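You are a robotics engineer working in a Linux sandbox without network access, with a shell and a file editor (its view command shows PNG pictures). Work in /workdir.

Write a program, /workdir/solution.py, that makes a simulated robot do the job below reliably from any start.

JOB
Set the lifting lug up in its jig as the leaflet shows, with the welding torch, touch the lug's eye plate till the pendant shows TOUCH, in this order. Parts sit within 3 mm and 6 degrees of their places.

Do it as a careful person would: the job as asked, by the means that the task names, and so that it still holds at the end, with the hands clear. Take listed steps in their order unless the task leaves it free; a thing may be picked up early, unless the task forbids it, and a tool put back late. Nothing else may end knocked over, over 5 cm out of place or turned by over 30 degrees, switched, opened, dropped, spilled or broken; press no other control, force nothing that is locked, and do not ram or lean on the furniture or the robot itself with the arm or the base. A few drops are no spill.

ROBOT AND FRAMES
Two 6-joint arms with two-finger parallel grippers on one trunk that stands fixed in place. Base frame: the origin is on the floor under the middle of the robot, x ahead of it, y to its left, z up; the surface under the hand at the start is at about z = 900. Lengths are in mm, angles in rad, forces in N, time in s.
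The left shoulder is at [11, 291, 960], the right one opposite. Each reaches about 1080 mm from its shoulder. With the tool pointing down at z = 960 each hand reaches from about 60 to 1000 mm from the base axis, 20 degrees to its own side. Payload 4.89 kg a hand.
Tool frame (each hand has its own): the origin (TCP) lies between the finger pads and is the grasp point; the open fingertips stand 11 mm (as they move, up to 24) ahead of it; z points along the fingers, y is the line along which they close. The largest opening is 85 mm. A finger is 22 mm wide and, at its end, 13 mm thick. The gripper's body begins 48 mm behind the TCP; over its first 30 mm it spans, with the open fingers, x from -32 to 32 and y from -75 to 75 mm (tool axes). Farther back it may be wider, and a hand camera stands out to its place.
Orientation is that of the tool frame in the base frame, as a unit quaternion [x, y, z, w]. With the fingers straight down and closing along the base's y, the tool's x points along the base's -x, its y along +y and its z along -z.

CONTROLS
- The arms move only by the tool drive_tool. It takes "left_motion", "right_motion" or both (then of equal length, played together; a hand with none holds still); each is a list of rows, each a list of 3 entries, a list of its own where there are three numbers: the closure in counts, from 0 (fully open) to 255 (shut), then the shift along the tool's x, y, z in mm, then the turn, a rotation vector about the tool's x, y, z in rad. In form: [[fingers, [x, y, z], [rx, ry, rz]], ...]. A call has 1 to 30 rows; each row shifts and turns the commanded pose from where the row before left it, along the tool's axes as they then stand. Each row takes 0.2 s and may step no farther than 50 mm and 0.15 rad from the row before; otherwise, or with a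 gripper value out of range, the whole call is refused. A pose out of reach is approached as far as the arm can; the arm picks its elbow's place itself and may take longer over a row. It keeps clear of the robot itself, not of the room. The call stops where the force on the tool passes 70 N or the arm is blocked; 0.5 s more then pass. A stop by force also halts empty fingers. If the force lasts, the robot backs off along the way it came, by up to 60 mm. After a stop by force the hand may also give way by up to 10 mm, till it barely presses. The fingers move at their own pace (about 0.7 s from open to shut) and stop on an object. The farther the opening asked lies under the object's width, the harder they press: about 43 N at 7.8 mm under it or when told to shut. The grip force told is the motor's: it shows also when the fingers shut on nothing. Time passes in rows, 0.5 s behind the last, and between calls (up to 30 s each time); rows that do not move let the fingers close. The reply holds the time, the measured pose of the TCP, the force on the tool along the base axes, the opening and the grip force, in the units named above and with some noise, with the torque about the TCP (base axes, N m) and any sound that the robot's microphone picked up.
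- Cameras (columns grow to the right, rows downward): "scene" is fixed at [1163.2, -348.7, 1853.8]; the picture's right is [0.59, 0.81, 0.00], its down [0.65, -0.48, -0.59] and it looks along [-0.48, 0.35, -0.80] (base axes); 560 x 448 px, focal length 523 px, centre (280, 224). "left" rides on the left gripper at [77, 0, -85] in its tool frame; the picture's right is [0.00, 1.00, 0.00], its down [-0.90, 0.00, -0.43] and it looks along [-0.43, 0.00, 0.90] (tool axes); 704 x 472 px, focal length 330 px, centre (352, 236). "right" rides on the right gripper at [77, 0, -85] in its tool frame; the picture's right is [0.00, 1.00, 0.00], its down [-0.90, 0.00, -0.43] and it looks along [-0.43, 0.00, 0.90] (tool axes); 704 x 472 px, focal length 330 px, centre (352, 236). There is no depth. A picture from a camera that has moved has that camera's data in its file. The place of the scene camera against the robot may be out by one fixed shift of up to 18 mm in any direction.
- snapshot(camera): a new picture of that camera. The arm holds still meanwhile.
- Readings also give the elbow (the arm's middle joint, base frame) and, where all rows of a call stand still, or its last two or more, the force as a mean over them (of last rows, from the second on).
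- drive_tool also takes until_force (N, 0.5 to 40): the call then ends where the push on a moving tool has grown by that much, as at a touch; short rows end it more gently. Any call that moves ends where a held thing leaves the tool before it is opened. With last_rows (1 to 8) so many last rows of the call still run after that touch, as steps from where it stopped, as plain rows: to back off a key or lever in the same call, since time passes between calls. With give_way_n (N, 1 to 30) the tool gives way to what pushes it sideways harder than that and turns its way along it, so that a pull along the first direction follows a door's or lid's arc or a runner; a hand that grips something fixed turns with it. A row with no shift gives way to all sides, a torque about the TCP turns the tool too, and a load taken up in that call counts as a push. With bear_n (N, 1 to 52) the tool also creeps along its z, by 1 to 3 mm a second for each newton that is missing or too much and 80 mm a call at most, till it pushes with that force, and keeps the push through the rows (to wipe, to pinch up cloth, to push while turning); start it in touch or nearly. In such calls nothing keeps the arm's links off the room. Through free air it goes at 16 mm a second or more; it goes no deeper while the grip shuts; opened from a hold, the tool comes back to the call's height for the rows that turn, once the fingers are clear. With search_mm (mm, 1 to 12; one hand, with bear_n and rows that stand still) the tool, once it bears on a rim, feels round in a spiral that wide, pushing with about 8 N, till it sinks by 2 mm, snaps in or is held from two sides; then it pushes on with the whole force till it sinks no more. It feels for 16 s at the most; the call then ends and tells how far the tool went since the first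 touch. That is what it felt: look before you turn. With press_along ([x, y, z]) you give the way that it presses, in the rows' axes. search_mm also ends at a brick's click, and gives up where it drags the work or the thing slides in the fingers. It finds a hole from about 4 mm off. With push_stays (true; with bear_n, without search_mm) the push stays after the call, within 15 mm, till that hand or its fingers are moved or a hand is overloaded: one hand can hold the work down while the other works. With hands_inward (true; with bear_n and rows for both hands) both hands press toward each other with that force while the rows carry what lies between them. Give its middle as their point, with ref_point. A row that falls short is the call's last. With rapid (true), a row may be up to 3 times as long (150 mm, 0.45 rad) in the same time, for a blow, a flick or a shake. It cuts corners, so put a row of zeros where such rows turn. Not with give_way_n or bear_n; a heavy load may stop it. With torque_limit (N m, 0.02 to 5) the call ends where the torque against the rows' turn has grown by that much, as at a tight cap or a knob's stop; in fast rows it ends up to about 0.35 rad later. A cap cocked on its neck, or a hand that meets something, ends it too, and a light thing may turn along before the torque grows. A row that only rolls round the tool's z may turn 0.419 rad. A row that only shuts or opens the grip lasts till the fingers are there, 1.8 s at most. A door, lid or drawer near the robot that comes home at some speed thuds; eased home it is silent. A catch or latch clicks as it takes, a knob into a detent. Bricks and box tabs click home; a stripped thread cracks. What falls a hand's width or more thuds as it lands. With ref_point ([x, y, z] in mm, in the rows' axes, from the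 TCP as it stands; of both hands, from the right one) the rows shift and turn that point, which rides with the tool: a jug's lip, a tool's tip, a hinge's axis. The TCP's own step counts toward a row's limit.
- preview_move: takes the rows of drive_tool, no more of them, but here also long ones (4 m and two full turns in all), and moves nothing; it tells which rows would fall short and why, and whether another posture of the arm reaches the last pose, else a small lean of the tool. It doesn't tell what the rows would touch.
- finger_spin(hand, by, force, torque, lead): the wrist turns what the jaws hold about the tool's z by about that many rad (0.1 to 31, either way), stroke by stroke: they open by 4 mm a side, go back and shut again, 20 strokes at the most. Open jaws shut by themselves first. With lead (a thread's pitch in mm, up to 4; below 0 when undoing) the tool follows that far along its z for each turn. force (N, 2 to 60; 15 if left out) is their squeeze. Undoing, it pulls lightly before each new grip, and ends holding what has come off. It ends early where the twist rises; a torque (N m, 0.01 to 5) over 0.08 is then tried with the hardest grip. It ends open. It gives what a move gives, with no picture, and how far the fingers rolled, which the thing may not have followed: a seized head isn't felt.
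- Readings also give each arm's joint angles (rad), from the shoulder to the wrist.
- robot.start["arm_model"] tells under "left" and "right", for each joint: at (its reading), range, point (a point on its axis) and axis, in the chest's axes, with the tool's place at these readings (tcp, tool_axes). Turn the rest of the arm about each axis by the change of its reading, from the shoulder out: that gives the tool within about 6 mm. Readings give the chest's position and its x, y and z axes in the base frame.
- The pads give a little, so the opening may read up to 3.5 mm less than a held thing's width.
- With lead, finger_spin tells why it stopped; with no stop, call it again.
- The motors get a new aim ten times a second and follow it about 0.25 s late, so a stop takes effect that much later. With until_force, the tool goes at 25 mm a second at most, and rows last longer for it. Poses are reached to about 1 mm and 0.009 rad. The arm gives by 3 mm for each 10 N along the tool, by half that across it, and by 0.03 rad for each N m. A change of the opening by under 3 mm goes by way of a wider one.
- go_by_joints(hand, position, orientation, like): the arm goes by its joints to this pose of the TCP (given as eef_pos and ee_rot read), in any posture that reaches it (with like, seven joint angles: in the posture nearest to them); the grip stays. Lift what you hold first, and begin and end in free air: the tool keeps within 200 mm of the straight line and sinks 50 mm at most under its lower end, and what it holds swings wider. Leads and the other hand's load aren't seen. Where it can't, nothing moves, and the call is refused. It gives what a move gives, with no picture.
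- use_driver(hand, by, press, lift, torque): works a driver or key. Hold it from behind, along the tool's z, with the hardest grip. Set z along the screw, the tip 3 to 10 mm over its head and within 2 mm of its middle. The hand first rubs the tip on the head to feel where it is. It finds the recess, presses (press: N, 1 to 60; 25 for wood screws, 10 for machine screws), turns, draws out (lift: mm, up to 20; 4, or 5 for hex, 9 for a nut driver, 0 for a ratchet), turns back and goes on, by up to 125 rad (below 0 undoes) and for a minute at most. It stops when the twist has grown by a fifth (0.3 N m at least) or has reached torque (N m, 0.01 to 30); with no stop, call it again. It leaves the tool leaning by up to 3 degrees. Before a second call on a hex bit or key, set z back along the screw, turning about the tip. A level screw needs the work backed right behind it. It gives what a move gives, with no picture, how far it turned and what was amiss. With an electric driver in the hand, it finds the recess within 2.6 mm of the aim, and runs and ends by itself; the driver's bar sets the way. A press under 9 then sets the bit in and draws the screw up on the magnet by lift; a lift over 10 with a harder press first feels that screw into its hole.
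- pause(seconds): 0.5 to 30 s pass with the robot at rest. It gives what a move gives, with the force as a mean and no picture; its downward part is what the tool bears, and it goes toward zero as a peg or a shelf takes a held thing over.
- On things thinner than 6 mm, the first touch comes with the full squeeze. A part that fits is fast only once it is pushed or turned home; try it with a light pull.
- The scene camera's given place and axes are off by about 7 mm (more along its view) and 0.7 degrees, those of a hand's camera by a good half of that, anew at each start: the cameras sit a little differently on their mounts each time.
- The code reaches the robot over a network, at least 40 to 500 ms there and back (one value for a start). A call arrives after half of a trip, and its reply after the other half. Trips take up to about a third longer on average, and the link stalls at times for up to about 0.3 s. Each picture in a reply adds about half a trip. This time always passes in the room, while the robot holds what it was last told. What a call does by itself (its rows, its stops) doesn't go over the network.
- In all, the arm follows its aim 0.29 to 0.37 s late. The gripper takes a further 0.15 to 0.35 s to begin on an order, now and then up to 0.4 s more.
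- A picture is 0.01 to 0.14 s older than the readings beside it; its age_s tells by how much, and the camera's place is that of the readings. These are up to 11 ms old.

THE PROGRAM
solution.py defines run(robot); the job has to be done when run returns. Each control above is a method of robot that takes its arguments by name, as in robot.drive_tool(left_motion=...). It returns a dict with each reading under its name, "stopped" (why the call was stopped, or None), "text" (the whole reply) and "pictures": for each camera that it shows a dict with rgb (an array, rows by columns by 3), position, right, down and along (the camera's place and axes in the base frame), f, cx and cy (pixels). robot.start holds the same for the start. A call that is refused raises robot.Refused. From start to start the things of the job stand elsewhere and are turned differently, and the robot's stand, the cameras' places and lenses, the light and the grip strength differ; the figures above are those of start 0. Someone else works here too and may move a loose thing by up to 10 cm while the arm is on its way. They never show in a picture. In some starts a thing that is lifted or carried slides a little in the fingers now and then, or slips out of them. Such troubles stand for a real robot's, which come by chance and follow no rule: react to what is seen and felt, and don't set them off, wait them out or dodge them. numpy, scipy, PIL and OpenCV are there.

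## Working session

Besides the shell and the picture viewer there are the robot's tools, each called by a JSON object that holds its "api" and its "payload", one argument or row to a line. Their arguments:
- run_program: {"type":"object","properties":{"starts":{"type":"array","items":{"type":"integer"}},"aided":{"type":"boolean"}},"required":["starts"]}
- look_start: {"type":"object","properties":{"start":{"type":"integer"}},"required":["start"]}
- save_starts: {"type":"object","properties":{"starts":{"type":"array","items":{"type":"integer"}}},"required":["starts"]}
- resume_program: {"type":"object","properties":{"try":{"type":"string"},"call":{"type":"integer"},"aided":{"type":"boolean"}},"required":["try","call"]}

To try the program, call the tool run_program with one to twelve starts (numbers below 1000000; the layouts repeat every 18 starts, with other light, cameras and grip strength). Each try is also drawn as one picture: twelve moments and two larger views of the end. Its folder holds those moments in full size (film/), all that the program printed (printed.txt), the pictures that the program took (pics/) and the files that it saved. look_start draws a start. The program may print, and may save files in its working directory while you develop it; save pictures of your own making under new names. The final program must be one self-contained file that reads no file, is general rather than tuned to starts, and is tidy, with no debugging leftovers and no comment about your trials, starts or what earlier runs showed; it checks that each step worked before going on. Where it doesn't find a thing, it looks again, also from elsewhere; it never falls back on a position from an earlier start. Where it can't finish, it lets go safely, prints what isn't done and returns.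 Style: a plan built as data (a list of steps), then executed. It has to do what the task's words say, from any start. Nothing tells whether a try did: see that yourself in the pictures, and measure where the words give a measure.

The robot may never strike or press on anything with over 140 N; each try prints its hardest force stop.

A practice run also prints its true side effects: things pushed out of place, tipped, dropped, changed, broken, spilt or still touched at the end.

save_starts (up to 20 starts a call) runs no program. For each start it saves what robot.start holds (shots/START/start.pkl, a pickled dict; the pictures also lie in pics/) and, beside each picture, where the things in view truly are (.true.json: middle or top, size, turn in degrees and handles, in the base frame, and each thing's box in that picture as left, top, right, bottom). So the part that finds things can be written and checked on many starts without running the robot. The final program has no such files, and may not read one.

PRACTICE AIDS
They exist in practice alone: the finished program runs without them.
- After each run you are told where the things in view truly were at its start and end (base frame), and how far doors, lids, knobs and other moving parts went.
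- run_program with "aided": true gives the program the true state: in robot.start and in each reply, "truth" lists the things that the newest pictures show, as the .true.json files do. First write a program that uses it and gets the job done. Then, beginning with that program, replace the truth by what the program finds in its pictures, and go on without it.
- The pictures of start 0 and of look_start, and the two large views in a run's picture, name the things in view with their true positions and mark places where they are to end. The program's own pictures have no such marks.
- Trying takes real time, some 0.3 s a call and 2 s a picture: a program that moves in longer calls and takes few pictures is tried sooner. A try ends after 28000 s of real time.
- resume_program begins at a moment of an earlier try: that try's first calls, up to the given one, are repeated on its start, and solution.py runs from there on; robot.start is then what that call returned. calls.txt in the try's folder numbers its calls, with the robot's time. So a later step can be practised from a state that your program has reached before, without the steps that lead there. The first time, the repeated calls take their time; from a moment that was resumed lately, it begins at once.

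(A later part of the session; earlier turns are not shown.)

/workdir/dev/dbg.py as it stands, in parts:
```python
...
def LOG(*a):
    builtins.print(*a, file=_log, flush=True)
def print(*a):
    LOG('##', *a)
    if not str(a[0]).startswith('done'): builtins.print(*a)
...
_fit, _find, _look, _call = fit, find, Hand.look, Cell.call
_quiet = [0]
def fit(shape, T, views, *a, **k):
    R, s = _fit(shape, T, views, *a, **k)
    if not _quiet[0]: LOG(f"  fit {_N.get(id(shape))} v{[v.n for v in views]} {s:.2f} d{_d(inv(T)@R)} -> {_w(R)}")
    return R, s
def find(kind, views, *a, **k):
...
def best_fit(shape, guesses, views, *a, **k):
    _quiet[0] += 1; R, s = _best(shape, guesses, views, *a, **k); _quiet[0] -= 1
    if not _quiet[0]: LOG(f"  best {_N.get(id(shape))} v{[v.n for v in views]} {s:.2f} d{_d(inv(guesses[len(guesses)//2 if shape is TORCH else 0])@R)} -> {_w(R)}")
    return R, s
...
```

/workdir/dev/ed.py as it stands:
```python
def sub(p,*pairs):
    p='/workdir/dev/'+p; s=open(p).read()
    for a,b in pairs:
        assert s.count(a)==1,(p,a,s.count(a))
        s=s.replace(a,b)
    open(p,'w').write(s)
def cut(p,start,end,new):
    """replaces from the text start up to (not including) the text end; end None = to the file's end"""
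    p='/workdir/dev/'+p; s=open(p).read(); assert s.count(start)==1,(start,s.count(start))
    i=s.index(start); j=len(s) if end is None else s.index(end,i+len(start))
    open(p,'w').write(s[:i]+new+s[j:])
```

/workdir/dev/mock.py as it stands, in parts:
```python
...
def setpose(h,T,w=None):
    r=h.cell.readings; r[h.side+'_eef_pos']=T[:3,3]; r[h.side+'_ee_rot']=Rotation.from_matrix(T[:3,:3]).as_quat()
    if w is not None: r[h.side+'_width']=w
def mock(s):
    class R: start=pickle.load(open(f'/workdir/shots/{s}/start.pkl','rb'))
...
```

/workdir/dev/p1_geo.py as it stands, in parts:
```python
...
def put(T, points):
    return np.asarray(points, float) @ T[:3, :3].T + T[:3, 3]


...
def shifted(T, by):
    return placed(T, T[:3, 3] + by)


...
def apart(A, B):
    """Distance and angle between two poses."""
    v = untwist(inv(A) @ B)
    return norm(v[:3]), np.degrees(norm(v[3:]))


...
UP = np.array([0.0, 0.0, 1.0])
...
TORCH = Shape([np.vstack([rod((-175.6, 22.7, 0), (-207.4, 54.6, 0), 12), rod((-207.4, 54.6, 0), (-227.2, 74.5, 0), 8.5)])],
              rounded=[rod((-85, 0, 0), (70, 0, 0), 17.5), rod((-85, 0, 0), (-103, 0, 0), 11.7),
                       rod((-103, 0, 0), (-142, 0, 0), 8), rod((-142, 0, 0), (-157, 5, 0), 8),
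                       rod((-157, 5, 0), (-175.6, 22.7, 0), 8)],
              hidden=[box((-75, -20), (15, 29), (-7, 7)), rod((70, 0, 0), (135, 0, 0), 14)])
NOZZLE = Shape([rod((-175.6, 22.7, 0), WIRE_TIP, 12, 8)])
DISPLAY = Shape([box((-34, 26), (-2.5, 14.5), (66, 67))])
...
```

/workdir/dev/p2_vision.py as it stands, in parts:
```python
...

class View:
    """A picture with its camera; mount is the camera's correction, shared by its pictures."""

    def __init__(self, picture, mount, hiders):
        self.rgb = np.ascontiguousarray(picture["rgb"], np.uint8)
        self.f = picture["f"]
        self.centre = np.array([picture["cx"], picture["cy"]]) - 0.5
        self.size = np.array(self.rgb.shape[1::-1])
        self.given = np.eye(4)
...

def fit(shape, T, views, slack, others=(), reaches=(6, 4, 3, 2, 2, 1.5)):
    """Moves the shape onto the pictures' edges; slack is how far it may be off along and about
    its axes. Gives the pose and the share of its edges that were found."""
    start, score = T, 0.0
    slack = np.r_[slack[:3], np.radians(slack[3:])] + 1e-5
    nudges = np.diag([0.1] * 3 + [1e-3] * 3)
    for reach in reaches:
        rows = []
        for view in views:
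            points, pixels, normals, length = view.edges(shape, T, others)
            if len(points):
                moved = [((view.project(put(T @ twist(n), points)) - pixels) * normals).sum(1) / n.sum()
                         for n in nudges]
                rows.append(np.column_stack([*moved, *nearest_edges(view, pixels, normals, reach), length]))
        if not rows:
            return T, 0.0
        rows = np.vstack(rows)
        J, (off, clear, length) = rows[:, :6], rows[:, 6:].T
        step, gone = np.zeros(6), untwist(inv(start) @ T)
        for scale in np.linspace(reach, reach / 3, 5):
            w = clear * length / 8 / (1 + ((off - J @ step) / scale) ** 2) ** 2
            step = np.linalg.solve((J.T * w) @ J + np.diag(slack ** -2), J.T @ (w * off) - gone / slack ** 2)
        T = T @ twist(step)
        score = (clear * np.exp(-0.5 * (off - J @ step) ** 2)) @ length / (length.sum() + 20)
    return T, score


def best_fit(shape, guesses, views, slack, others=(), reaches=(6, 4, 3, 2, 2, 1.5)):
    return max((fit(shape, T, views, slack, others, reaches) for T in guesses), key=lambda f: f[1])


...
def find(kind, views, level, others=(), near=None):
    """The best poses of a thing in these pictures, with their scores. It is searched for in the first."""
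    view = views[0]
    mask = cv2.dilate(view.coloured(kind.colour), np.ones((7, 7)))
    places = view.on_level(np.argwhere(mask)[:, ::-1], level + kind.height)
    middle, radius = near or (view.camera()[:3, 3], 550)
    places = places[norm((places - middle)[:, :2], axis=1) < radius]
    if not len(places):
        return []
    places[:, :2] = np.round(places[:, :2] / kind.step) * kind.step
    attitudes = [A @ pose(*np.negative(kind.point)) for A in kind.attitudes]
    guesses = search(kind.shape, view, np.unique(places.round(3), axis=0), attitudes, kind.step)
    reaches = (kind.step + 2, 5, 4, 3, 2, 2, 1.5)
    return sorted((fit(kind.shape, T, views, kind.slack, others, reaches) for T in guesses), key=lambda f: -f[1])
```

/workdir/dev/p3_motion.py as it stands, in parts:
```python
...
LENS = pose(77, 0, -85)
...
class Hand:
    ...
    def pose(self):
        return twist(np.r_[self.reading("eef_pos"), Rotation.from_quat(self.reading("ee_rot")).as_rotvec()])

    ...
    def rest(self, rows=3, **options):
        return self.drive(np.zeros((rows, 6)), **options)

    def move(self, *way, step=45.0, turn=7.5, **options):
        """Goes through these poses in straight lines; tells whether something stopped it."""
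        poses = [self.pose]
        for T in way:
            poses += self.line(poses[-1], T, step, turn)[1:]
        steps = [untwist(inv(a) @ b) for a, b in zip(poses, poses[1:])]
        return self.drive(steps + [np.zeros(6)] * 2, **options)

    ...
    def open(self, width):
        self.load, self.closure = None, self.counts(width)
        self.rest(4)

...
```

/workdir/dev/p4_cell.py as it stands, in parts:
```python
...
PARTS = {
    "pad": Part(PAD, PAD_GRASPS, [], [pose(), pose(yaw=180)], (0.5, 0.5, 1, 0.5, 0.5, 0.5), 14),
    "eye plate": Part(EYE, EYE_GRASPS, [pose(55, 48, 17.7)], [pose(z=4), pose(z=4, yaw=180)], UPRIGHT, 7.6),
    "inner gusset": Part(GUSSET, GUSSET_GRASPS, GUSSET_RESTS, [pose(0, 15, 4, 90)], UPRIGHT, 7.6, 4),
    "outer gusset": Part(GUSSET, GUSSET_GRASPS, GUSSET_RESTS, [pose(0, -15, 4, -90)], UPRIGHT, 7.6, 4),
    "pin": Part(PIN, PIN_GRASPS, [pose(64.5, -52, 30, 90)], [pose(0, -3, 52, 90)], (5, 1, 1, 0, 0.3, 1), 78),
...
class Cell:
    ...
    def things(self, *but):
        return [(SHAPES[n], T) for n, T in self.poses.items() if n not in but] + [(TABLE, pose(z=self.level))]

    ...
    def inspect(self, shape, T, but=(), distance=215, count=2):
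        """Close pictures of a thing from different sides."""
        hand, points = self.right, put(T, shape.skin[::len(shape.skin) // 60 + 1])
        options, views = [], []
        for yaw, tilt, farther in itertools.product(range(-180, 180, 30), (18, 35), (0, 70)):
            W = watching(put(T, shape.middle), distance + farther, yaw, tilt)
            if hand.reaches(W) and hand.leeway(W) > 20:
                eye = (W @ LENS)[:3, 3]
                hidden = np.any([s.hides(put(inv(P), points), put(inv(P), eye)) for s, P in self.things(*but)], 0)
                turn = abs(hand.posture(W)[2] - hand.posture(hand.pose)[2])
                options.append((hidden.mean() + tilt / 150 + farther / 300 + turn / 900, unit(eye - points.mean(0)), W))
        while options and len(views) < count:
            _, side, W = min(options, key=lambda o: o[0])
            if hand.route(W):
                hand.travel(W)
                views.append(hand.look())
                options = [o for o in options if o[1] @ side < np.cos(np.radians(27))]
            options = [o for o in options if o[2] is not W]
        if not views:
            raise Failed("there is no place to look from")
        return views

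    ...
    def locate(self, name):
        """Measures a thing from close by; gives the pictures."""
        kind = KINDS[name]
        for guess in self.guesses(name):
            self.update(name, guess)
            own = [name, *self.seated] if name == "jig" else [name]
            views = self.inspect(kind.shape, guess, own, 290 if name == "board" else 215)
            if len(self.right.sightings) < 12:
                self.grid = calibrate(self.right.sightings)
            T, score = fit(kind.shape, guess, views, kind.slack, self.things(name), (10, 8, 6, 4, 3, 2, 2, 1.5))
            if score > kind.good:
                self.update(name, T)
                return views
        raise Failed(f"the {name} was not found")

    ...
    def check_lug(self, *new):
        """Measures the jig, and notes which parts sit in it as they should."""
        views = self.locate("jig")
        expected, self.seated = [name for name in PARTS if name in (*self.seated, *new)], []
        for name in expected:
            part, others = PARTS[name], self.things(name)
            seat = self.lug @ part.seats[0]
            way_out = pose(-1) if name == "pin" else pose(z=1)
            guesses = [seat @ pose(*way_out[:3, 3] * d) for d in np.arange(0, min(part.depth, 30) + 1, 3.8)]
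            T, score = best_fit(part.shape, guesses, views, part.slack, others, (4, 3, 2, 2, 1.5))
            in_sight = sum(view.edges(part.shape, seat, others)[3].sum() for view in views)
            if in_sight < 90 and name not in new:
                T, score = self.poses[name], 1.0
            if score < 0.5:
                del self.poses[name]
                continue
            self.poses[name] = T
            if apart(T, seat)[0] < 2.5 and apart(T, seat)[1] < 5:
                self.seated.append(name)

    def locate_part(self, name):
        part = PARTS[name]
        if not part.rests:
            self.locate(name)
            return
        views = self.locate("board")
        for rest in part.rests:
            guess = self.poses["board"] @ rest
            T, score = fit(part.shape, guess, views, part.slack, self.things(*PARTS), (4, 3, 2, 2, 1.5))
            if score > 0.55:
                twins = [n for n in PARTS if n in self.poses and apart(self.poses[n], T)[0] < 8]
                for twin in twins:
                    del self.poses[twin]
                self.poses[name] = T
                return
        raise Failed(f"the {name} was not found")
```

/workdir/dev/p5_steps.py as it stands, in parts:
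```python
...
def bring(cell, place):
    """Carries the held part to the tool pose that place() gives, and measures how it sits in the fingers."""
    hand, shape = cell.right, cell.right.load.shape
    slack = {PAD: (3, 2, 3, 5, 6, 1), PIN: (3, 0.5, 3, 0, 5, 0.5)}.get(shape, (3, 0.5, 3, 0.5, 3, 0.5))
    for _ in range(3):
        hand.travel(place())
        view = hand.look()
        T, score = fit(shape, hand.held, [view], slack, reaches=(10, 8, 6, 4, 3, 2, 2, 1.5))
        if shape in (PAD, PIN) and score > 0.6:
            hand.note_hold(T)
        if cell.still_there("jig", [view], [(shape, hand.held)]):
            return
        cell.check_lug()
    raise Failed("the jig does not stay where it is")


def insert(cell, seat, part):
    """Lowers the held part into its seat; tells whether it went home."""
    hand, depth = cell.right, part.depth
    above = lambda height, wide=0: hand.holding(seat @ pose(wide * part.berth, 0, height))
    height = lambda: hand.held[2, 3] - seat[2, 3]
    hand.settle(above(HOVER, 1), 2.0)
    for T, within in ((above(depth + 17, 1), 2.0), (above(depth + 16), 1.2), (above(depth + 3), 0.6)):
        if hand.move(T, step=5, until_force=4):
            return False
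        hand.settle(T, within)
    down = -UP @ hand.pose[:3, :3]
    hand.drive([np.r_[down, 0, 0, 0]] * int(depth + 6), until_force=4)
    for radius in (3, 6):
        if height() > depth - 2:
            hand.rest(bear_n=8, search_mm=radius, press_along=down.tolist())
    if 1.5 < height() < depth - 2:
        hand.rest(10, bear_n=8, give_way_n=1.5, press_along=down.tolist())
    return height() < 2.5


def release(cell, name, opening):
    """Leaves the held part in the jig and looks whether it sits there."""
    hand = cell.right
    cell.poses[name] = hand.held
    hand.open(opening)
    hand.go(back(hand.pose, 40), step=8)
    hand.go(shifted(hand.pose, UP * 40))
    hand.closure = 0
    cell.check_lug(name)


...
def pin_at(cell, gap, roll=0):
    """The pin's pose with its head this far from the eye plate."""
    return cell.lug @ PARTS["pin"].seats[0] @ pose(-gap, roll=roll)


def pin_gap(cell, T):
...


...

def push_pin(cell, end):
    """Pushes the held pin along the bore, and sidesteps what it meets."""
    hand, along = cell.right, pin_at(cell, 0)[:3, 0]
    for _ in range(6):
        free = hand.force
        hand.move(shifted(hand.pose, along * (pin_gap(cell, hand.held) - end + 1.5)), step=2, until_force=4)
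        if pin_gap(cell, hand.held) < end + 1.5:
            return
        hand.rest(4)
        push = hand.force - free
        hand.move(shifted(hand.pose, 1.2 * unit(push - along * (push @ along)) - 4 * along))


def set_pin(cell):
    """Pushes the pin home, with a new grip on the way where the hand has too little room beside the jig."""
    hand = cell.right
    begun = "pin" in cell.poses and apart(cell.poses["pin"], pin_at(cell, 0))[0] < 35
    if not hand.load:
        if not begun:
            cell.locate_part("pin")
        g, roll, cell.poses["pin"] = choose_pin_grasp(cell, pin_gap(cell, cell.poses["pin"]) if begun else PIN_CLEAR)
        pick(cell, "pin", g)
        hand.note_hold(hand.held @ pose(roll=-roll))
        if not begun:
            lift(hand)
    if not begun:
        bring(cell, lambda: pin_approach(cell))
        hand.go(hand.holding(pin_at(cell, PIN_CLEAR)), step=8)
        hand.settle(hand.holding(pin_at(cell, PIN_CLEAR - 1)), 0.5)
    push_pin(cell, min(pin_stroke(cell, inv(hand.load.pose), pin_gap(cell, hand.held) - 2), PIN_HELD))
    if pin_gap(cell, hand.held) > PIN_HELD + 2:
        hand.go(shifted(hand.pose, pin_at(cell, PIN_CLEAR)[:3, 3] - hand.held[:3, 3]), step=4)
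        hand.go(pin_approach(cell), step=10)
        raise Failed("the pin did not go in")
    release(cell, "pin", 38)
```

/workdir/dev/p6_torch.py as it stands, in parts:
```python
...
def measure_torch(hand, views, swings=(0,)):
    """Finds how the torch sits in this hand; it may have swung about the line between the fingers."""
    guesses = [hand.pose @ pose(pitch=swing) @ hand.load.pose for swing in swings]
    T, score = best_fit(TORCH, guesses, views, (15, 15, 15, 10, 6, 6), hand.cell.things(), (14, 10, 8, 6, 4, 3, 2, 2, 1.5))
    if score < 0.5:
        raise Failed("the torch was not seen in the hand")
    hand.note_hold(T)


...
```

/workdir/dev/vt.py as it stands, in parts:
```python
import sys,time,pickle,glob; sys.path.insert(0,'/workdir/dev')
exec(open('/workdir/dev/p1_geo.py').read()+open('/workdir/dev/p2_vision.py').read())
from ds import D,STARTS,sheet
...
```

{"api": "run_program", "payload": {
  "starts": [3,40,41],
  "aided": true
}}

```text
start 3: the program ran to its end; ended at 502 s after 198 calls; force stops 0; side effects: none; picture: runs/024_start3/film.png
truly, at the start (base frame, mm): lug jig middle [535.0, 115.0, 946.0], turned -90.0 degrees; slotted pad middle [456.0, -146.0, 912.0], turned -179.0 degrees; eye plate middle [583.0, -205.0, 949.0], turned -90.0 degrees; gusset middle [583.0, -52.0, 929.0], turned 0.0 degrees; gusset middle [583.0, -112.0, 929.0], turned 0.0 degrees; locating pin middle [511.0, -215.0, 930.0], turned -90.0 degrees; welding torch middle [904.0, 188.0, 917.0], turned 118.0 degrees; parts board middle [535.0, -150.0, 915.0], turned -90.0 degrees; arc enable button middle [682.0, -224.0, 961.0], slid to -0.0 (shut 0.0, open 2.0); clear button middle [683.0, -259.0, 963.0], slid to -0.0 (shut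 0.0, open 2.0)
truly, at the end (base frame, mm): lug jig middle [533.0, 113.0, 946.0], turned -92.0 degrees; slotted pad middle [523.0, 113.0, 920.0], turned 88.0 degrees; eye plate middle [523.0, 113.0, 955.0], turned -92.0 degrees; gusset middle [508.0, 114.0, 936.0], turned 178.0 degrees; gusset middle [538.0, 113.0, 936.0], turned -2.0 degrees; locating pin middle [546.0, 113.0, 972.0], turned -92.0 degrees; welding torch middle [904.0, 188.0, 917.0], turned 118.0 degrees; emergency stop button middle [762.0, -329.0, 979.0], slid to 0.0 (shut 0.0, open 5.0); jog direction switch middle [727.0, -331.0, 964.0], turned to -12.0 degrees (shut -12.0, open 12.0); gas test button middle [685.0, -294.0, 961.0], slid to -0.0 (shut 0.0, open 2.0); voltage trim knob middle [722.0, -214.0, 971.0], turned to -0.0 degrees (shut -90.0, open 90.0); clear button middle [683.0, -259.0, 963.0], slid to -0.0 (shut 0.0, open 2.0); wire jog button middle [686.0, -329.0, 961.0], slid to -0.0 (shut 0.0, open 2.0); pendant power switch middle [762.0, -214.0, 964.0], turned to 12.0 degrees (shut -12.0, open 12.0); arc enable button middle [682.0, -224.0, 961.0], slid to -0.0 (shut 0.0, open 2.0); control pendant middle [731.0, -275.0, 933.0], turned -88.0 degrees
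truly, parts that move: arc enable button slides from 0 (shut) to 2 (open) mm: -0 at the start, -0 to -0 on the way, -0 at the end; clear button slides from 0 (shut) to 2 (open) mm: -0 at the start, -0 to -0 on the way, -0 at the end; voltage trim knob turns from -90 (shut) to 90 (open) degrees: -0 at the start, -0 to -0 on the way, -0 at the end; gas test button slides from 0 (shut) to 2 (open) mm: -0 at the start, -0 to -0 on the way, -0 at the end; pendant power switch turns from -12 (shut) to 12 (open) degrees: 12 at the start, 12 to 12 on the way, 12 at the end; wire jog button slides from 0 (shut) to 2 (open) mm: -0 at the start, -0 to -0 on the way, -0 at the end; jog direction switch turns from -12 (shut) to 12 (open) degrees: -12 at the start, -12 to -12 on the way, -12 at the end; emergency stop button slides from 0 (shut) to 5 (open) mm: 0 at the start, 0 to 0 on the way, 0 at the end
trouble (take the torch): there is no place to look from
trouble (take the torch): there is no place to look from
trouble (take the torch): there is no place to look from
not done: take the torch; touch the eye plate till the pendant shows TOUCH; put the torch back; look the lug over and take the hands clear
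calls 198 pics 41 real 858 cpu 93

start 40: the program ran to its end; ended at 359 s after 147 calls; force stops 0; side effects: none; picture: runs/024_start40/film.png
truly, at the start (base frame, mm): lug jig middle [485.0, 65.0, 946.0], turned -90.0 degrees; slotted pad middle [439.0, -164.0, 920.0], turned 48.0 degrees; eye plate middle [550.0, -262.0, 949.0], turned -86.0 degrees; gusset middle [540.0, -110.0, 929.0], turned 4.0 degrees; gusset middle [544.0, -169.0, 929.0], turned 4.0 degrees; locating pin middle [479.0, -276.0, 930.0], turned -86.0 degrees; welding torch middle [854.0, 138.0, 917.0], turned 118.0 degrees; arc enable button middle [632.0, -274.0, 961.0], slid to -0.0 (shut 0.0, open 2.0); clear button middle [633.0, -309.0, 963.0], slid to -0.0 (shut 0.0, open 2.0); leaflet middle [485.0, 405.0, 1033.0], turned -90.0 degrees; gas test button middle [635.0, -344.0, 961.0], slid to -0.0 (shut 0.0, open 2.0); voltage trim knob middle [672.0, -264.0, 971.0], turned to -0.0 degrees (shut -90.0, open 90.0); wire jog button middle [636.0, -379.0, 961.0], slid to -0.0 (shut 0.0, open 2.0); parts board middle [498.0, -211.0, 915.0], turned -86.0 degrees; jog direction switch middle [677.0, -381.0, 964.0], turned to -12.0 degrees (shut -12.0, open 12.0); pendant power switch middle [712.0, -264.0, 964.0], turned to 12.0 degrees (shut -12.0, open 12.0)
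truly, at the end (base frame, mm): lug jig middle [485.0, 65.0, 946.0], turned -90.0 degrees; slotted pad middle [475.0, 65.0, 920.0], turned 90.0 degrees; eye plate middle [475.0, 65.0, 955.0], turned -90.0 degrees; gusset middle [460.0, 65.0, 936.0], turned -180.0 degrees; gusset middle [490.0, 65.0, 936.0], turned 0.0 degrees; locating pin middle [479.0, -276.0, 930.0], turned -86.0 degrees; welding torch middle [854.0, 138.0, 917.0], turned 118.0 degrees; parts board middle [499.0, -210.0, 915.0], turned -86.0 degrees; arc enable button middle [632.0, -274.0, 961.0], slid to -0.0 (shut 0.0, open 2.0); clear button middle [633.0, -309.0, 963.0], slid to -0.0 (shut 0.0, open 2.0); voltage trim knob middle [672.0, -264.0, 971.0], turned to -0.0 degrees (shut -90.0, open 90.0); gas test button middle [635.0, -344.0, 961.0], slid to -0.0 (shut 0.0, open 2.0); wire jog button middle [636.0, -379.0, 961.0], slid to -0.0 (shut 0.0, open 2.0); pendant power switch middle [712.0, -264.0, 964.0], turned to 12.0 degrees (shut -12.0, open 12.0); control pendant middle [681.0, -325.0, 933.0], turned -88.0 degrees; jog direction switch middle [677.0, -381.0, 964.0], turned to -12.0 degrees (shut -12.0, open 12.0)
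truly, parts that move: arc enable button slides from 0 (shut) to 2 (open) mm: -0 at the start, -0 to -0 on the way, -0 at the end; clear button slides from 0 (shut) to 2 (open) mm: -0 at the start, -0 to -0 on the way, -0 at the end; gas test button slides from 0 (shut) to 2 (open) mm: -0 at the start, -0 to -0 on the way, -0 at the end; voltage trim knob turns from -90 (shut) to 90 (open) degrees: -0 at the start, -0 to -0 on the way, -0 at the end; wire jog button slides from 0 (shut) to 2 (open) mm: -0 at the start, -0 to -0 on the way, -0 at the end; jog direction switch turns from -12 (shut) to 12 (open) degrees: -12 at the start, -12 to -12 on the way, -12 at the end; pendant power switch turns from -12 (shut) to 12 (open) degrees: 12 at the start, 12 to 12 on the way, 12 at the end; emergency stop button slides from 0 (shut) to 5 (open) mm: 0 at the start, 0 to 0 on the way, 0 at the end
trouble (stand a gusset between the eye plate and the post): the inner gusset was not found
trouble (stand a gusset between the eye plate and the post): the inner gusset was not found
not done: stand a gusset between the eye plate and the post; push the pin through the eye plate and the post; take the torch; touch the eye plate till the pendant shows TOUCH; put the torch back; look the lug over and take the hands clear
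calls 147 pics 33 real 642 cpu 84

start 41: the program ran to its end; ended at 467 s after 190 calls; force stops 0; side effects: none; picture: runs/024_start41/film.png
truly, at the start (base frame, mm): lug jig middle [585.0, 65.0, 946.0], turned -90.0 degrees; slotted pad middle [523.0, -143.0, 920.0], turned 137.0 degrees; eye plate middle [633.0, -255.0, 949.0], turned -90.0 degrees; gusset middle [633.0, -102.0, 929.0], turned 0.0 degrees; gusset middle [633.0, -162.0, 929.0], turned 0.0 degrees; locating pin middle [561.0, -265.0, 930.0], turned -90.0 degrees; welding torch middle [954.0, 138.0, 917.0], turned 118.0 degrees; parts board middle [585.0, -200.0, 915.0], turned -90.0 degrees; arc enable button middle [732.0, -274.0, 961.0], slid to -0.0 (shut 0.0, open 2.0); clear button middle [733.0, -309.0, 963.0], slid to -0.0 (shut 0.0, open 2.0); gas test button middle [735.0, -344.0, 961.0], slid to -0.0 (shut 0.0, open 2.0); voltage trim knob middle [772.0, -264.0, 971.0], turned to -0.0 degrees (shut -90.0, open 90.0); leaflet middle [585.0, 405.0, 1033.0], turned -90.0 degrees
truly, at the end (base frame, mm): lug jig middle [585.0, 65.0, 946.0], turned -90.0 degrees; slotted pad middle [575.0, 65.0, 920.0], turned 90.0 degrees; eye plate middle [575.0, 65.0, 955.0], turned -90.0 degrees; gusset middle [590.0, 65.0, 936.0], turned 0.0 degrees; locating pin middle [600.0, 65.0, 972.0], turned -90.0 degrees; welding torch middle [954.0, 138.0, 917.0], turned 118.0 degrees; emergency stop button middle [812.0, -379.0, 979.0], slid to 0.0 (shut 0.0, open 5.0); jog direction switch middle [777.0, -381.0, 964.0], turned to -12.0 degrees (shut -12.0, open 12.0); gas test button middle [735.0, -344.0, 961.0], slid to -0.0 (shut 0.0, open 2.0); voltage trim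 knob middle [772.0, -264.0, 971.0], turned to -0.0 degrees (shut -90.0, open 90.0); clear button middle [733.0, -309.0, 963.0], slid to -0.0 (shut 0.0, open 2.0); wire jog button middle [736.0, -379.0, 961.0], slid to -0.0 (shut 0.0, open 2.0); pendant power switch middle [812.0, -264.0, 964.0], turned to 12.0 degrees (shut -12.0, open 12.0); arc enable button middle [732.0, -274.0, 961.0], slid to -0.0 (shut 0.0, open 2.0); control pendant middle [781.0, -325.0, 933.0], turned -88.0 degrees; low bench clamp pad middle [1059.0, -349.0, 988.0], turned to -0.0 degrees (shut -25.0, open 35.0)
truly, parts that move: arc enable button slides from 0 (shut) to 2 (open) mm: -0 at the start, -0 to -0 on the way, -0 at the end; clear button slides from 0 (shut) to 2 (open) mm: -0 at the start, -0 to -0 on the way, -0 at the end; gas test button slides from 0 (shut) to 2 (open) mm: -0 at the start, -0 to -0 on the way, -0 at the end; voltage trim knob turns from -90 (shut) to 90 (open) degrees: -0 at the start, -0 to -0 on the way, -0 at the end; pendant power switch turns from -12 (shut) to 12 (open) degrees: 12 at the start, 12 to 12 on the way, 12 at the end; wire jog button slides from 0 (shut) to 2 (open) mm: -0 at the start, -0 to -0 on the way, -0 at the end; jog direction switch turns from -12 (shut) to 12 (open) degrees: -12 at the start, -12 to -12 on the way, -12 at the end; torch trigger turns from 0 (shut) to 9 (open) degrees: -0 at the start, -0 to -0 on the way, -0 at the end
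trouble (take the torch): there is no place to look from
trouble (take the torch): there is no place to look from
trouble (take the torch): there is no place to look from
not done: take the torch; touch the eye plate till the pendant shows TOUCH; put the torch back; look the lug over and take the hands clear
calls 190 pics 41 real 795 cpu 94
```

```bash
cd /workdir; grep -A12 "## outer gusset" runs/024_start40/log.txt | head -5; grep -B14 -m1 "## inner gusset call 1" runs/024_start40/log.txt | cut -c1-150; for s in 3 40 41; do echo == $s; grep -h "insert:\|push_pin\|search_mm\|give_way" runs/024_start$s/log.txt | cut -c1-135; done; grep -A40 "## pin" runs/024_start3/log.txt | cut -c1-150 | head -42
```

```text
## outer gusset call 109 t268.4 cpu70
 look 24 right call 111
 look 25 right call 113
  fit BOARD v[24, 25] 0.83 d[ 0.3 -0.  -0.1 -0.   0.  -0.1] -> [ 499.7 -211.1  898.8] y-86.4 t0.0
  fit GUSSET v[24, 25] 0.47 d[ 0.3  0.3 -0.  -0.3  0.  -0. ] -> [ 545.5 -169.8  916.8] y3.6 t0.3
 c129 t314.6 r [451.1  64.4 979.9] y-0.5 t0.1 F[ 0.3 -0.3 -0.5] w4.7 {'until_force': 4}  
 c130 t316.3 r [450.8  64.6 966.9] y0.1 t0.2 F[-0.5  0.2 -0.9] w4.7 {'until_force': 4}  
 c131 t318.7 r [450.5  65.  961.1] y0.1 t0.4 F[ 0.1 -0.1  0.2] w4.7 {'until_force': 4} stopped in row 9 (right hand): the force on the tool changed by
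 c132 t321.4 r [450.1  64.5 954.8] y-0.0 t0.2 F[-1.1  0.2  8. ] w4.7 {'bear_n': 8, 'give_way_n': 1.5}  
  insert: True [ 0.8 -0.1 -1.2 -0.1  0.3  0.1] (26s)
   TRUE eye plate [475.0, 65.0, 955.0] -90.0 0
   TRUE gusset [([460.0, 65.0, 936.0], -180.0, 0), ([490.0, 65.0, 936.0], 0.0, 0)]
 look 28 right call 137
 look 29 right call 139
  fit JIG v[28, 29] 0.86 d[ 0.3 -0.3 -0.   0.  -0.  -0. ] -> [485.3  64.6 898.7] y-90.1 t0.1
  best PAD v[28, 29] 0.90 d[ 0.1  0.5  0.9  0.1 -0.   0. ] -> [475.7  64.5 919.6] y-90.1 t0.2
  best EYE v[28, 29] 0.80 d[ 0.2  0.3 -0.1  0.1  0.3  0.1] -> [476.   64.4 923.5] y-90.0 t0.4
  best GUSSET v[28, 29] 0.77 d[-0.2 -0.7  3.6  0.1  0.1  0. ] -> [490.5  63.9 927.3] y-0.0 t0.1
  best GUSSET v[28, 29] 0.78 d[ 0.1  0.  -0.   0.3  0.1 -0. ] -> [460.6  64.5 923.6] y179.9 t0.5
## inner gusset call 139 t336.7 cpu79
== 3
 c39 t130.1 r [524.3 150.7 937.5] y-92.1 t1.0 F[-8.8 -7.2  5.4] w56.0 {'bear_n': 8, 'search_mm': 3}  
  insert: True [ 1.6 -2.1  0.7 -0.2 -0.9 -2.3] (64s)
 c73 t205.5 r [523.  112.  993.1] y88.1 t0.3 F[-1.1 -1.9  7.7] w6.3 {'bear_n': 8, 'give_way_n': 1.5}  
  insert: True [ 0.8  0.  -0.3  0.1  0.   0.2] (32s)
  insert: True [-0.4  0.5 -0.3  0.5  0.1  0.1] (42s)
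 c139 t357.4 r [498.  114.1 957.2] y-1.7 t0.3 F[-0.9 -1.3  8.5] w4.7 {'bear_n': 8, 'give_way_n': 1.5}  
  insert: True [ 0.   0.1 -0.3  0.2 -0.1  0.2] (36s)
  push_pin: None end 0.0 gap -0.0 (64s)
== 40
 c39 t116.2 r [474.6  27.2 937.4] y89.8 t0.6 F[ 0.7 -0.4  5.9] w56.2 {'bear_n': 8, 'give_way_n': 1.5}  
  insert: True [-0.1 -0.7 -0.2 -0.1  0.  -0.2] (37s)
 c71 t186.9 r [474.4  64.1 992.3] y90.0 t0.4 F[-0.7 -0.3 -0.5] w6.5 {'bear_n': 8, 'search_mm': 3} stopped in row 3 (right hand): it san
  insert: True [ 0.1 -0.7 -0.1  0.2  0.   0.1] (32s)
  insert: True [ 0.6  0.3 -0.3 -0.  -0.1  0.3] (28s)
 c132 t321.4 r [450.1  64.5 954.8] y-0.0 t0.2 F[-1.1  0.2  8. ] w4.7 {'bear_n': 8, 'give_way_n': 1.5}  
  insert: True [ 0.8 -0.1 -1.2 -0.1  0.3  0.1] (26s)
== 41
 c44 t123.4 r [575.   26.2 938.5] y89.7 t1.4 F[1.7 2.3 2.4] w55.9 {'bear_n': 8, 'give_way_n': 1.5}  
  insert: True [ 1.1  0.3  0.5 -0.2 -0.1 -0. ] (53s)
  insert: True [ 0.1  0.2 -0.8 -0.2  0.1  0.1] (22s)
  insert: True [ 0.3  0.3 -0.7  0.2 -0.   0.2] (37s)
 c137 t337.7 r [550.1  64.1 955.8] y0.2 t0.5 F[0.  0.8 0. ] w4.6 {'bear_n': 8, 'search_mm': 3} stopped in row 3 (right hand): it sank a
  insert: True [ 0.6 -0.6  0.1 -0.3  0.2  0.2] (27s)
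  push_pin: None end 0.0 gap -0.9 (31s)
## pin call 146 t373.7 cpu77
 look 30 right call 148
 look 31 right call 150
  fit BOARD v[30, 31] 0.83 d[-0.1 -0.1  0.2  0.  -0.  -0. ] -> [ 535.2 -149.8  900.3] y-90.0 t0.0
  fit PIN v[30, 31] 0.79 d[-0.2 -0.1  0.3 -0.  -0.   0.1] -> [ 483.  -214.4  930.5] y0.1 t0.0
  choose_pin_grasp: 83.0 [-13.    0.   16.3   0.   -0.    0. ] roll 0
 look 32 right call 152
  fit PIN v[32] 0.74 d[ 0.2 -0.1 -0.   0.   0.  -0.1] -> [ 483.2 -214.5  930.5] y-0.0 t0.0
  settle: [ 0.1  0.2 -1.1  0.1  0.1  0.2]
 c155 t401.3 r [ 470.7 -213.2  949.7] y179.9 t0.3 F[ 0.3 -0.5 -0.8] w39.9 {'until_force': 5}  
  shut: w27.5 F[-0.2  0.  -0.2]
   TRUE locating pin [465.0, 114.0, 1018.0] -92.0 91
 look 33 right call 161
  fit PIN v[33] 0.75 d[-0.3 -0.2  0.4 -0.  -0.5 -0.1] -> [ 436.4  114.4 1018.7] y-1.9 t0.7
  fit JIG v[33] 0.80 d[ 0.2  1.1 -0.1 -0.   0.   0.1] -> [533.9 112.4 900. ] y-91.9 t0.0
 c167 t425.6 r [437.7 116.5 989.1] y178.1 t0.5 F[-0.8  0.8 -1. ] w27.5 {'until_force': 4} stopped in row 8 (right hand): the force on the tool changed
 c170 t434.9 r [482.2 115.1 989.1] y178.1 t0.5 F[-0.4 -0.2 -0.5] w27.5 {'until_force': 4} stopped in row 27 (right hand): the force on the tool change
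 c173 t439.7 r [482.1 115.  989.3] y178.1 t0.6 F[-1.2  0.  -1.6] w27.5 {'until_force': 4} stopped in row 4 (right hand): the force on the tool changed
 c176 t444.7 r [480.4 115.9 990.1] y177.9 t0.7 F[ 0.  -1.7 -2.8] w27.5 {'until_force': 4} stopped in row 5 (right hand): the force on the tool changed
 c179 t452.5 r [507.9 113.6 990.5] y178.1 t0.7 F[ 0.1 -0.3 -3.4] w27.5 {'until_force': 4}  
  push_pin: None end 0.0 gap -0.0 (64s)
   TRUE locating pin [546.0, 113.0, 972.0] -92.0 90
 look 34 right call 184
 look 35 right call 186
  fit JIG v[34, 35] 0.90 d[ 0.1  0.3 -0.   0.   0.  -0. ] -> [533.1 112.6 900.1] y-92.1 t0.0
  best PAD v[34, 35] 0.82 d[-0.3  0.2  0.9 -0.  -0.  -0. ] -> [523.3 113.2 921. ] y-92.1 t0.0
  best EYE v[34, 35] 0.80 d[-0.3  0.1 -0.3  0.   0.1  0.3] -> [523.4 113.6 924.8] y-91.8 t0.1
  best GUSSET v[34, 35] 0.63 d[ 0.1  0.1 -0.  -0.6  0.  -0. ] -> [538.4 112.8 925. ] y-2.1 t0.6
  best GUSSET v[34, 35] 0.60 d[ 1.6  0.1  0.  -0.2 -0.   0. ] -> [506.7 113.8 925. ] y178.0 t0.2
  best PIN v[34, 35] 0.73 d[-1.6  0.3 -0.7 -0.   0.1 -0.2] -> [518.7 113.7 972.3] y-2.3 t0.1
## torch call 186 t468.5 cpu88
 look 36 right call 188
 look 37 right call 190
  fit PENDANT v[36, 37] 0.69 d[ 1.4 -1.  -0.1  0.   0.   0.1] -> [ 720.2 -275.2  900. ] y-88.0 t0.0
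## trouble (take the torch): there is no place to look from
## torch call 190 t482.9 cpu89
 look 38 right call 192
 look 39 right call 194
  fit PENDANT v[38, 39] 0.66 d[ 0.2  1.  -0.2 -0.   0.   0.1] -> [ 721.2 -275.4  899.8] y-87.9 t0.0
## trouble (take the torch): there is no place to look from
## torch call 194 t492.2 cpu91
```

```bash
cd /workdir; grep -A22 "## pad" runs/024_start3/log.txt | cut -c1-150; grep -A20 "## pad" runs/024_start41/log.txt | cut -c1-150 | tail -14;  grep -A18 "## pad" runs/023_start3/log.txt | cut -c1-150 | tail -10
```

```text
## pad call 13 t56.3 cpu44
 look 6 right call 15
 look 7 right call 17
  calibrate: 7 mount [ 1.3 -5.2 -4.3  0.1 -0.1  0.3] level 900.6
  fit PAD v[6, 7] 0.83 d[ 0.2 -0.4 -1.  -0.5  0.8 -0. ] -> [ 456.3 -146.   912.4] y1.0 t0.4
  choose_grasp: pad [-37.    2.5  17.7   0.   -0.  180. ] cost 0.31
 look 8 right call 19
  fit PAD v[8] 0.89 d[-0.   0.1  0.3  0.   0.1 -0. ] -> [ 456.3 -146.   912.7] y1.0 t0.3
 c23 t81.3 r [ 418.9 -143.7  933.1] y0.7 t0.6 F[0.7 0.6 0.5] w66.3 {'until_force': 5}  
  shut: w56.0 F[0.3 1.  0.1]
   TRUE slotted pad [525.0, 117.0, 1005.0] 90.0 1
 look 9 right call 31
  fit PAD v[9] 0.81 d[ 0.4  0.3  1.3 -0.3 -1.9 -0.2] -> [ 525.   116.8 1006.3] y-90.2 t1.6
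  fit JIG v[9] 0.89 d[-0.2 -0.   0.1 -0.1  0.1 -0.1] -> [535.4 115.1 900.1] y-90.0 t0.1
  settle: [ 1.1 -0.5 -0.5  0.2  0.4  0.2]
 c33 t102.6 r [523.8 150.5 970.2] y-89.5 t1.9 F[ 0.4  0.9 -3.5] w56.0 {'until_force': 4}  
 c35 t105.6 r [525.4 151.9 966.4] y-90.0 t2.1 F[-0.3 -0.3 -2.9] w56.0 {'until_force': 4}  
  settle: [ 0.1 -0.5  1.  -0.  -0.2  0.2]
 c36 t107.5 r [524.2 151.3 955. ] y-90.0 t1.9 F[ 0.   0.2 -2.3] w56.0 {'until_force': 4}  
 c38 t111.2 r [524.9 152.  949.8] y-90.0 t1.6 F[-0.6 -1.3 -3.3] w56.0 {'until_force': 4} stopped in row 7 (right hand): the force on the tool changed 
 c39 t130.1 r [524.3 150.7 937.5] y-92.1 t1.0 F[-8.8 -7.2  5.4] w56.0 {'bear_n': 8, 'search_mm': 3}  
  insert: True [ 1.6 -2.1  0.7 -0.2 -0.9 -2.3] (64s)
   TRUE lug jig [533.0, 113.0, 946.0] -92.0 0
  fit PAD v[8] 0.90 d[ 0.1 -0.1  0.1  0.  -0.   0. ] -> [ 523.1 -143.6  920.1] y137.3 t0.5
  settle: [-0.5 -0.1 -1.  -0.4  0.2 -0.2]
 c23 t78.7 r [ 551.8 -167.3  940.2] y136.9 t0.4 F[-0.7 -0.1  0.7] w66.3 {'until_force': 5}  
  shut: w55.9 F[ 0.2 -0.1  0.5]
   TRUE slotted pad [575.0, 63.0, 1004.0] -90.0 1
 look 9 right call 30
  fit PAD v[9] 0.92 d[ 1.7  0.6 -0.8  0.6  0.9  0.4] -> [ 575.6   62.5 1004.3] y-89.6 t1.2
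  fit JIG v[9] 0.91 d[ 0.   0.1  0.  -0.1  0.1 -0.1] -> [585.3  64.3 899.7] y-90.0 t0.1
 c36 t109.5 r [575.7  24.6 968.6] y90.2 t1.2 F[ 0.5  0.3 -3.2] w55.9 {'until_force': 4}  
 c37 t110.9 r [575.1  26.  968.6] y89.7 t1.1 F[-1.   0.1 -2.2] w55.9 {'until_force': 4}  
  settle: [ 0.9 -0.3 -0.6  0.1 -0.1  0. ]
 c38 t112.7 r [575.9  24.2 954.6] y89.7 t1.4 F[-0.1  0.1 -2.9] w55.9 {'until_force': 4}  
 c43 t120.7 r [574.9  25.9 949.8] y89.7 t1.3 F[-0.9  0.4 -2.8] w55.9 {'until_force': 4} stopped in row 8 (right hand): the force on the tool changed b
 c44 t123.4 r [575.   26.2 938.5] y89.7 t1.4 F[1.7 2.3 2.4] w55.9 {'bear_n': 8, 'give_way_n': 1.5}  
  shut: w56.2 F[-0.4 -0.4 -0.7]
   TRUE slotted pad [528.0, 114.0, 994.0] 90.0 0
 look 9 right call 30
  fit PAD v[9] 0.91 d[ 0.5  0.5  0.5 -0.4 -0.5  0.3] -> [527.9 113.8 995.3] y-89.5 t0.5
  fit JIG v[9] 0.85 d[ 0.1 -0.   0.2 -0.1  0.1 -0. ] -> [535.3 114.9 900.5] y-90.0 t0.2
  settle: [ 0.7 -0.6 -0.7  0.1 -0.1  0. ]
 c33 t103.1 r [524.3 153.4 956.5] y-90.3 t0.6 F[ 0.9 -0.7 -3.3] w56.2 {'until_force': 4}  
 c38 t114.1 r [525.2 151.9 939.1] y-90.3 t0.3 F[ 0.4  0.3 -2.5] w56.2 {'until_force': 4} stopped in row 20 (right hand): the force on the tool changed
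  insert: True [ 0.3  0.2  1.3 -0.1 -0.4 -0. ] (28s)
   TRUE slotted pad [525.0, 115.0, 920.0] 90.0 0
```

```bash
cd /workdir; python3 - <<'E'
exec(open('/workdir/dev/ed.py').read())
cut('p5_steps.py','    for radius in (3, 6):','def release','''    for radius in (0, 3, 6):
        if radius and height() > depth - 4:
            hand.rest(bear_n=8, search_mm=radius, press_along=down.tolist())
        if 1.5 < height() < depth - 2:
            hand.press(-UP, 8)
    return height() < 2.5


''')
cut('p5_steps.py','def push_pin','def set_pin','''def push_pin(cell, end):
    """Pushes the held pin along the bore up to this gap, giving way to what it meets."""
    hand, along = cell.right, pin_at(cell, 0)[:3, 0]
    ahead = lambda: pin_gap(cell, hand.held) - end
    for _ in range(5):
        if ahead() > 5 and hand.move(shifted(hand.pose, along * ahead()), step=3, until_force=4) and ahead() > 5:
            hand.press(along, 5, 6)
    if end == 0:
        hand.press(along, 5)


''')
sub('p3_motion.py',('''    def move(self''','''    def press(self, direction, force, rows=10):
        """Pushes gently this way while giving way to all sides."""
        self.rest(rows, bear_n=force, give_way_n=1.5, press_along=(direction @ self.pose[:3, :3]).tolist())

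    def move(self'''))
sub('p4_cell.py',("0.5, 0.5, 0.5), 14)","0.5, 0.5, 0.5), 15)"),
('''            way_out = pose(-1) if name == "pin" else pose(z=1)
            guesses = [seat @ pose(*way_out[:3, 3] * d) for d in np.arange(0, min(part.depth, 30) + 1, 3.8)]
            T, score = best_fit(part.shape, guesses, views, part.slack, others, (4, 3, 2, 2, 1.5))
''','''            way_out = np.array([-1, 0, 0]) if name == "pin" else UP
            T, score = fit(part.shape, seat, views, part.slack, others, NEAR)
            guesses = [seat @ pose(*way_out * d) for d in np.arange(3.8, min(part.depth, 30) + 1, 3.8)]
            proud, likelier = best_fit(part.shape, guesses, views, part.slack, others, NEAR)
            if likelier > score + (0.08 if name in new else 0.15):
                T, score = proud, likelier
'''),
("self.things(*PARTS), (4, 3, 2, 2, 1.5))","self.things(*PARTS), NEAR)"),
("self.things(name), (10, 8, 6, 4, 3, 2, 2, 1.5))","self.things(name), FAR)"),
("range(-180, 180, 30), (18, 35), (0, 70))","range(-180, 180, 30), (18, 35, 50), (0, 70))"),
("self.inspect(kind.shape, guess,",'self.inspect(NOZZLE if name == "torch" else kind.shape, guess,'),
('''        views = self.locate("board")
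''','''        if name in self.poses and apart(self.poses[name], self.lug @ part.seats[0])[0] < 35:
            return
        views = self.locate("board")
'''))
sub('p5_steps.py',("reaches=(10, 8, 6, 4, 3, 2, 2, 1.5))","reaches=FAR)"))
sub('p6_torch.py',("(14, 10, 8, 6, 4, 3, 2, 2, 1.5))","(14, *FAR))"))
sub('p2_vision.py',('''class View:''','''# How far an edge is looked for in the rounds of a fit (pixels), by how well the thing's place is known.
NEAR = (4, 3, 2, 2, 1.5)
MIDDLING = (6, *NEAR)
FAR = (10, 8, *MIDDLING)


class View:'''),("def fit(shape, T, views, slack, others=(), reaches=(6, 4, 3, 2, 2, 1.5))","def fit(shape, T, views, slack, others=(), reaches=MIDDLING)"),
("def best_fit(shape, guesses, views, slack, others=(), reaches=(6, 4, 3, 2, 2, 1.5))","def best_fit(shape, guesses, views, slack, others=(), reaches=MIDDLING)"),
("(kind.step + 2, 5, 4, 3, 2, 2, 1.5)","(kind.step + 2, 5, *NEAR)"))
sub('dbg.py',('''    if not _quiet[0]: LOG(f"  best''','''    if not _quiet[0] and (shape is TORCH or s > _C.get('s', 0)): LOG(f"  best'''),
('''    R, s = _fit(shape, T, views, *a, **k)
''','''    R, s = _fit(shape, T, views, *a, **k)
    if not _quiet[0]: _C['s'] = s
'''))
E
cat > /tmp/a.py <<'E'
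exec(open('/workdir/dev/mock.py').read())
for s in (0,1,2,3,5,6,13):
    c=mock(s); L,R=c.left,c.right; got=[]
    R.travel=lambda T:(got.append(T),setpose(R,T)); R.look=lambda:0
    for sh,n in ((NOZZLE,'torch'),(DISPLAY,'pendant')):
        got.clear(); c.inspect(sh,c.poses[n],[n]); print(s,n,[((T@LENS)[:3,3]-put(c.poses[n],sh.middle)).round() for T in got])
E
python3 /tmp/a.py; dev/build.sh
```

```text
0 torch [array([-66.,   0., 204.]), array([ 33., -58., 204.])]
0 pendant [array([  0., -66., 204.]), array([-58.,  33., 204.])]
1 torch [array([-107.,  -62.,  176.]), array([-143.,   82.,  138.])]
1 pendant [array([-33.,  58., 204.]), array([-33., -58., 204.])]
2 torch [array([-123.,    0.,  176.]), array([ -62., -107.,  176.])]
2 pendant [array([-58., -33., 204.]), array([ 58., -33., 204.])]
3 torch [array([-123.,    0.,  176.]), array([ -62., -107.,  176.])]
3 pendant [array([-58., -33., 204.]), array([ 58., -33., 204.])]
5 torch [array([-123.,    0.,  176.]), array([ -62., -107.,  176.])]
5 pendant [array([-58., -33., 204.]), array([ 58., -33., 204.])]
6 torch [array([-123.,    0.,  176.]), array([ -62., -107.,  176.])]
6 pendant [array([-58., -33., 204.]), array([ 58., -33., 204.])]
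13 torch [array([-123.,    0.,  176.]), array([ -62., -107.,  176.])]
13 pendant [array([-58., -33., 204.]), array([ 58., -33., 204.])]
```

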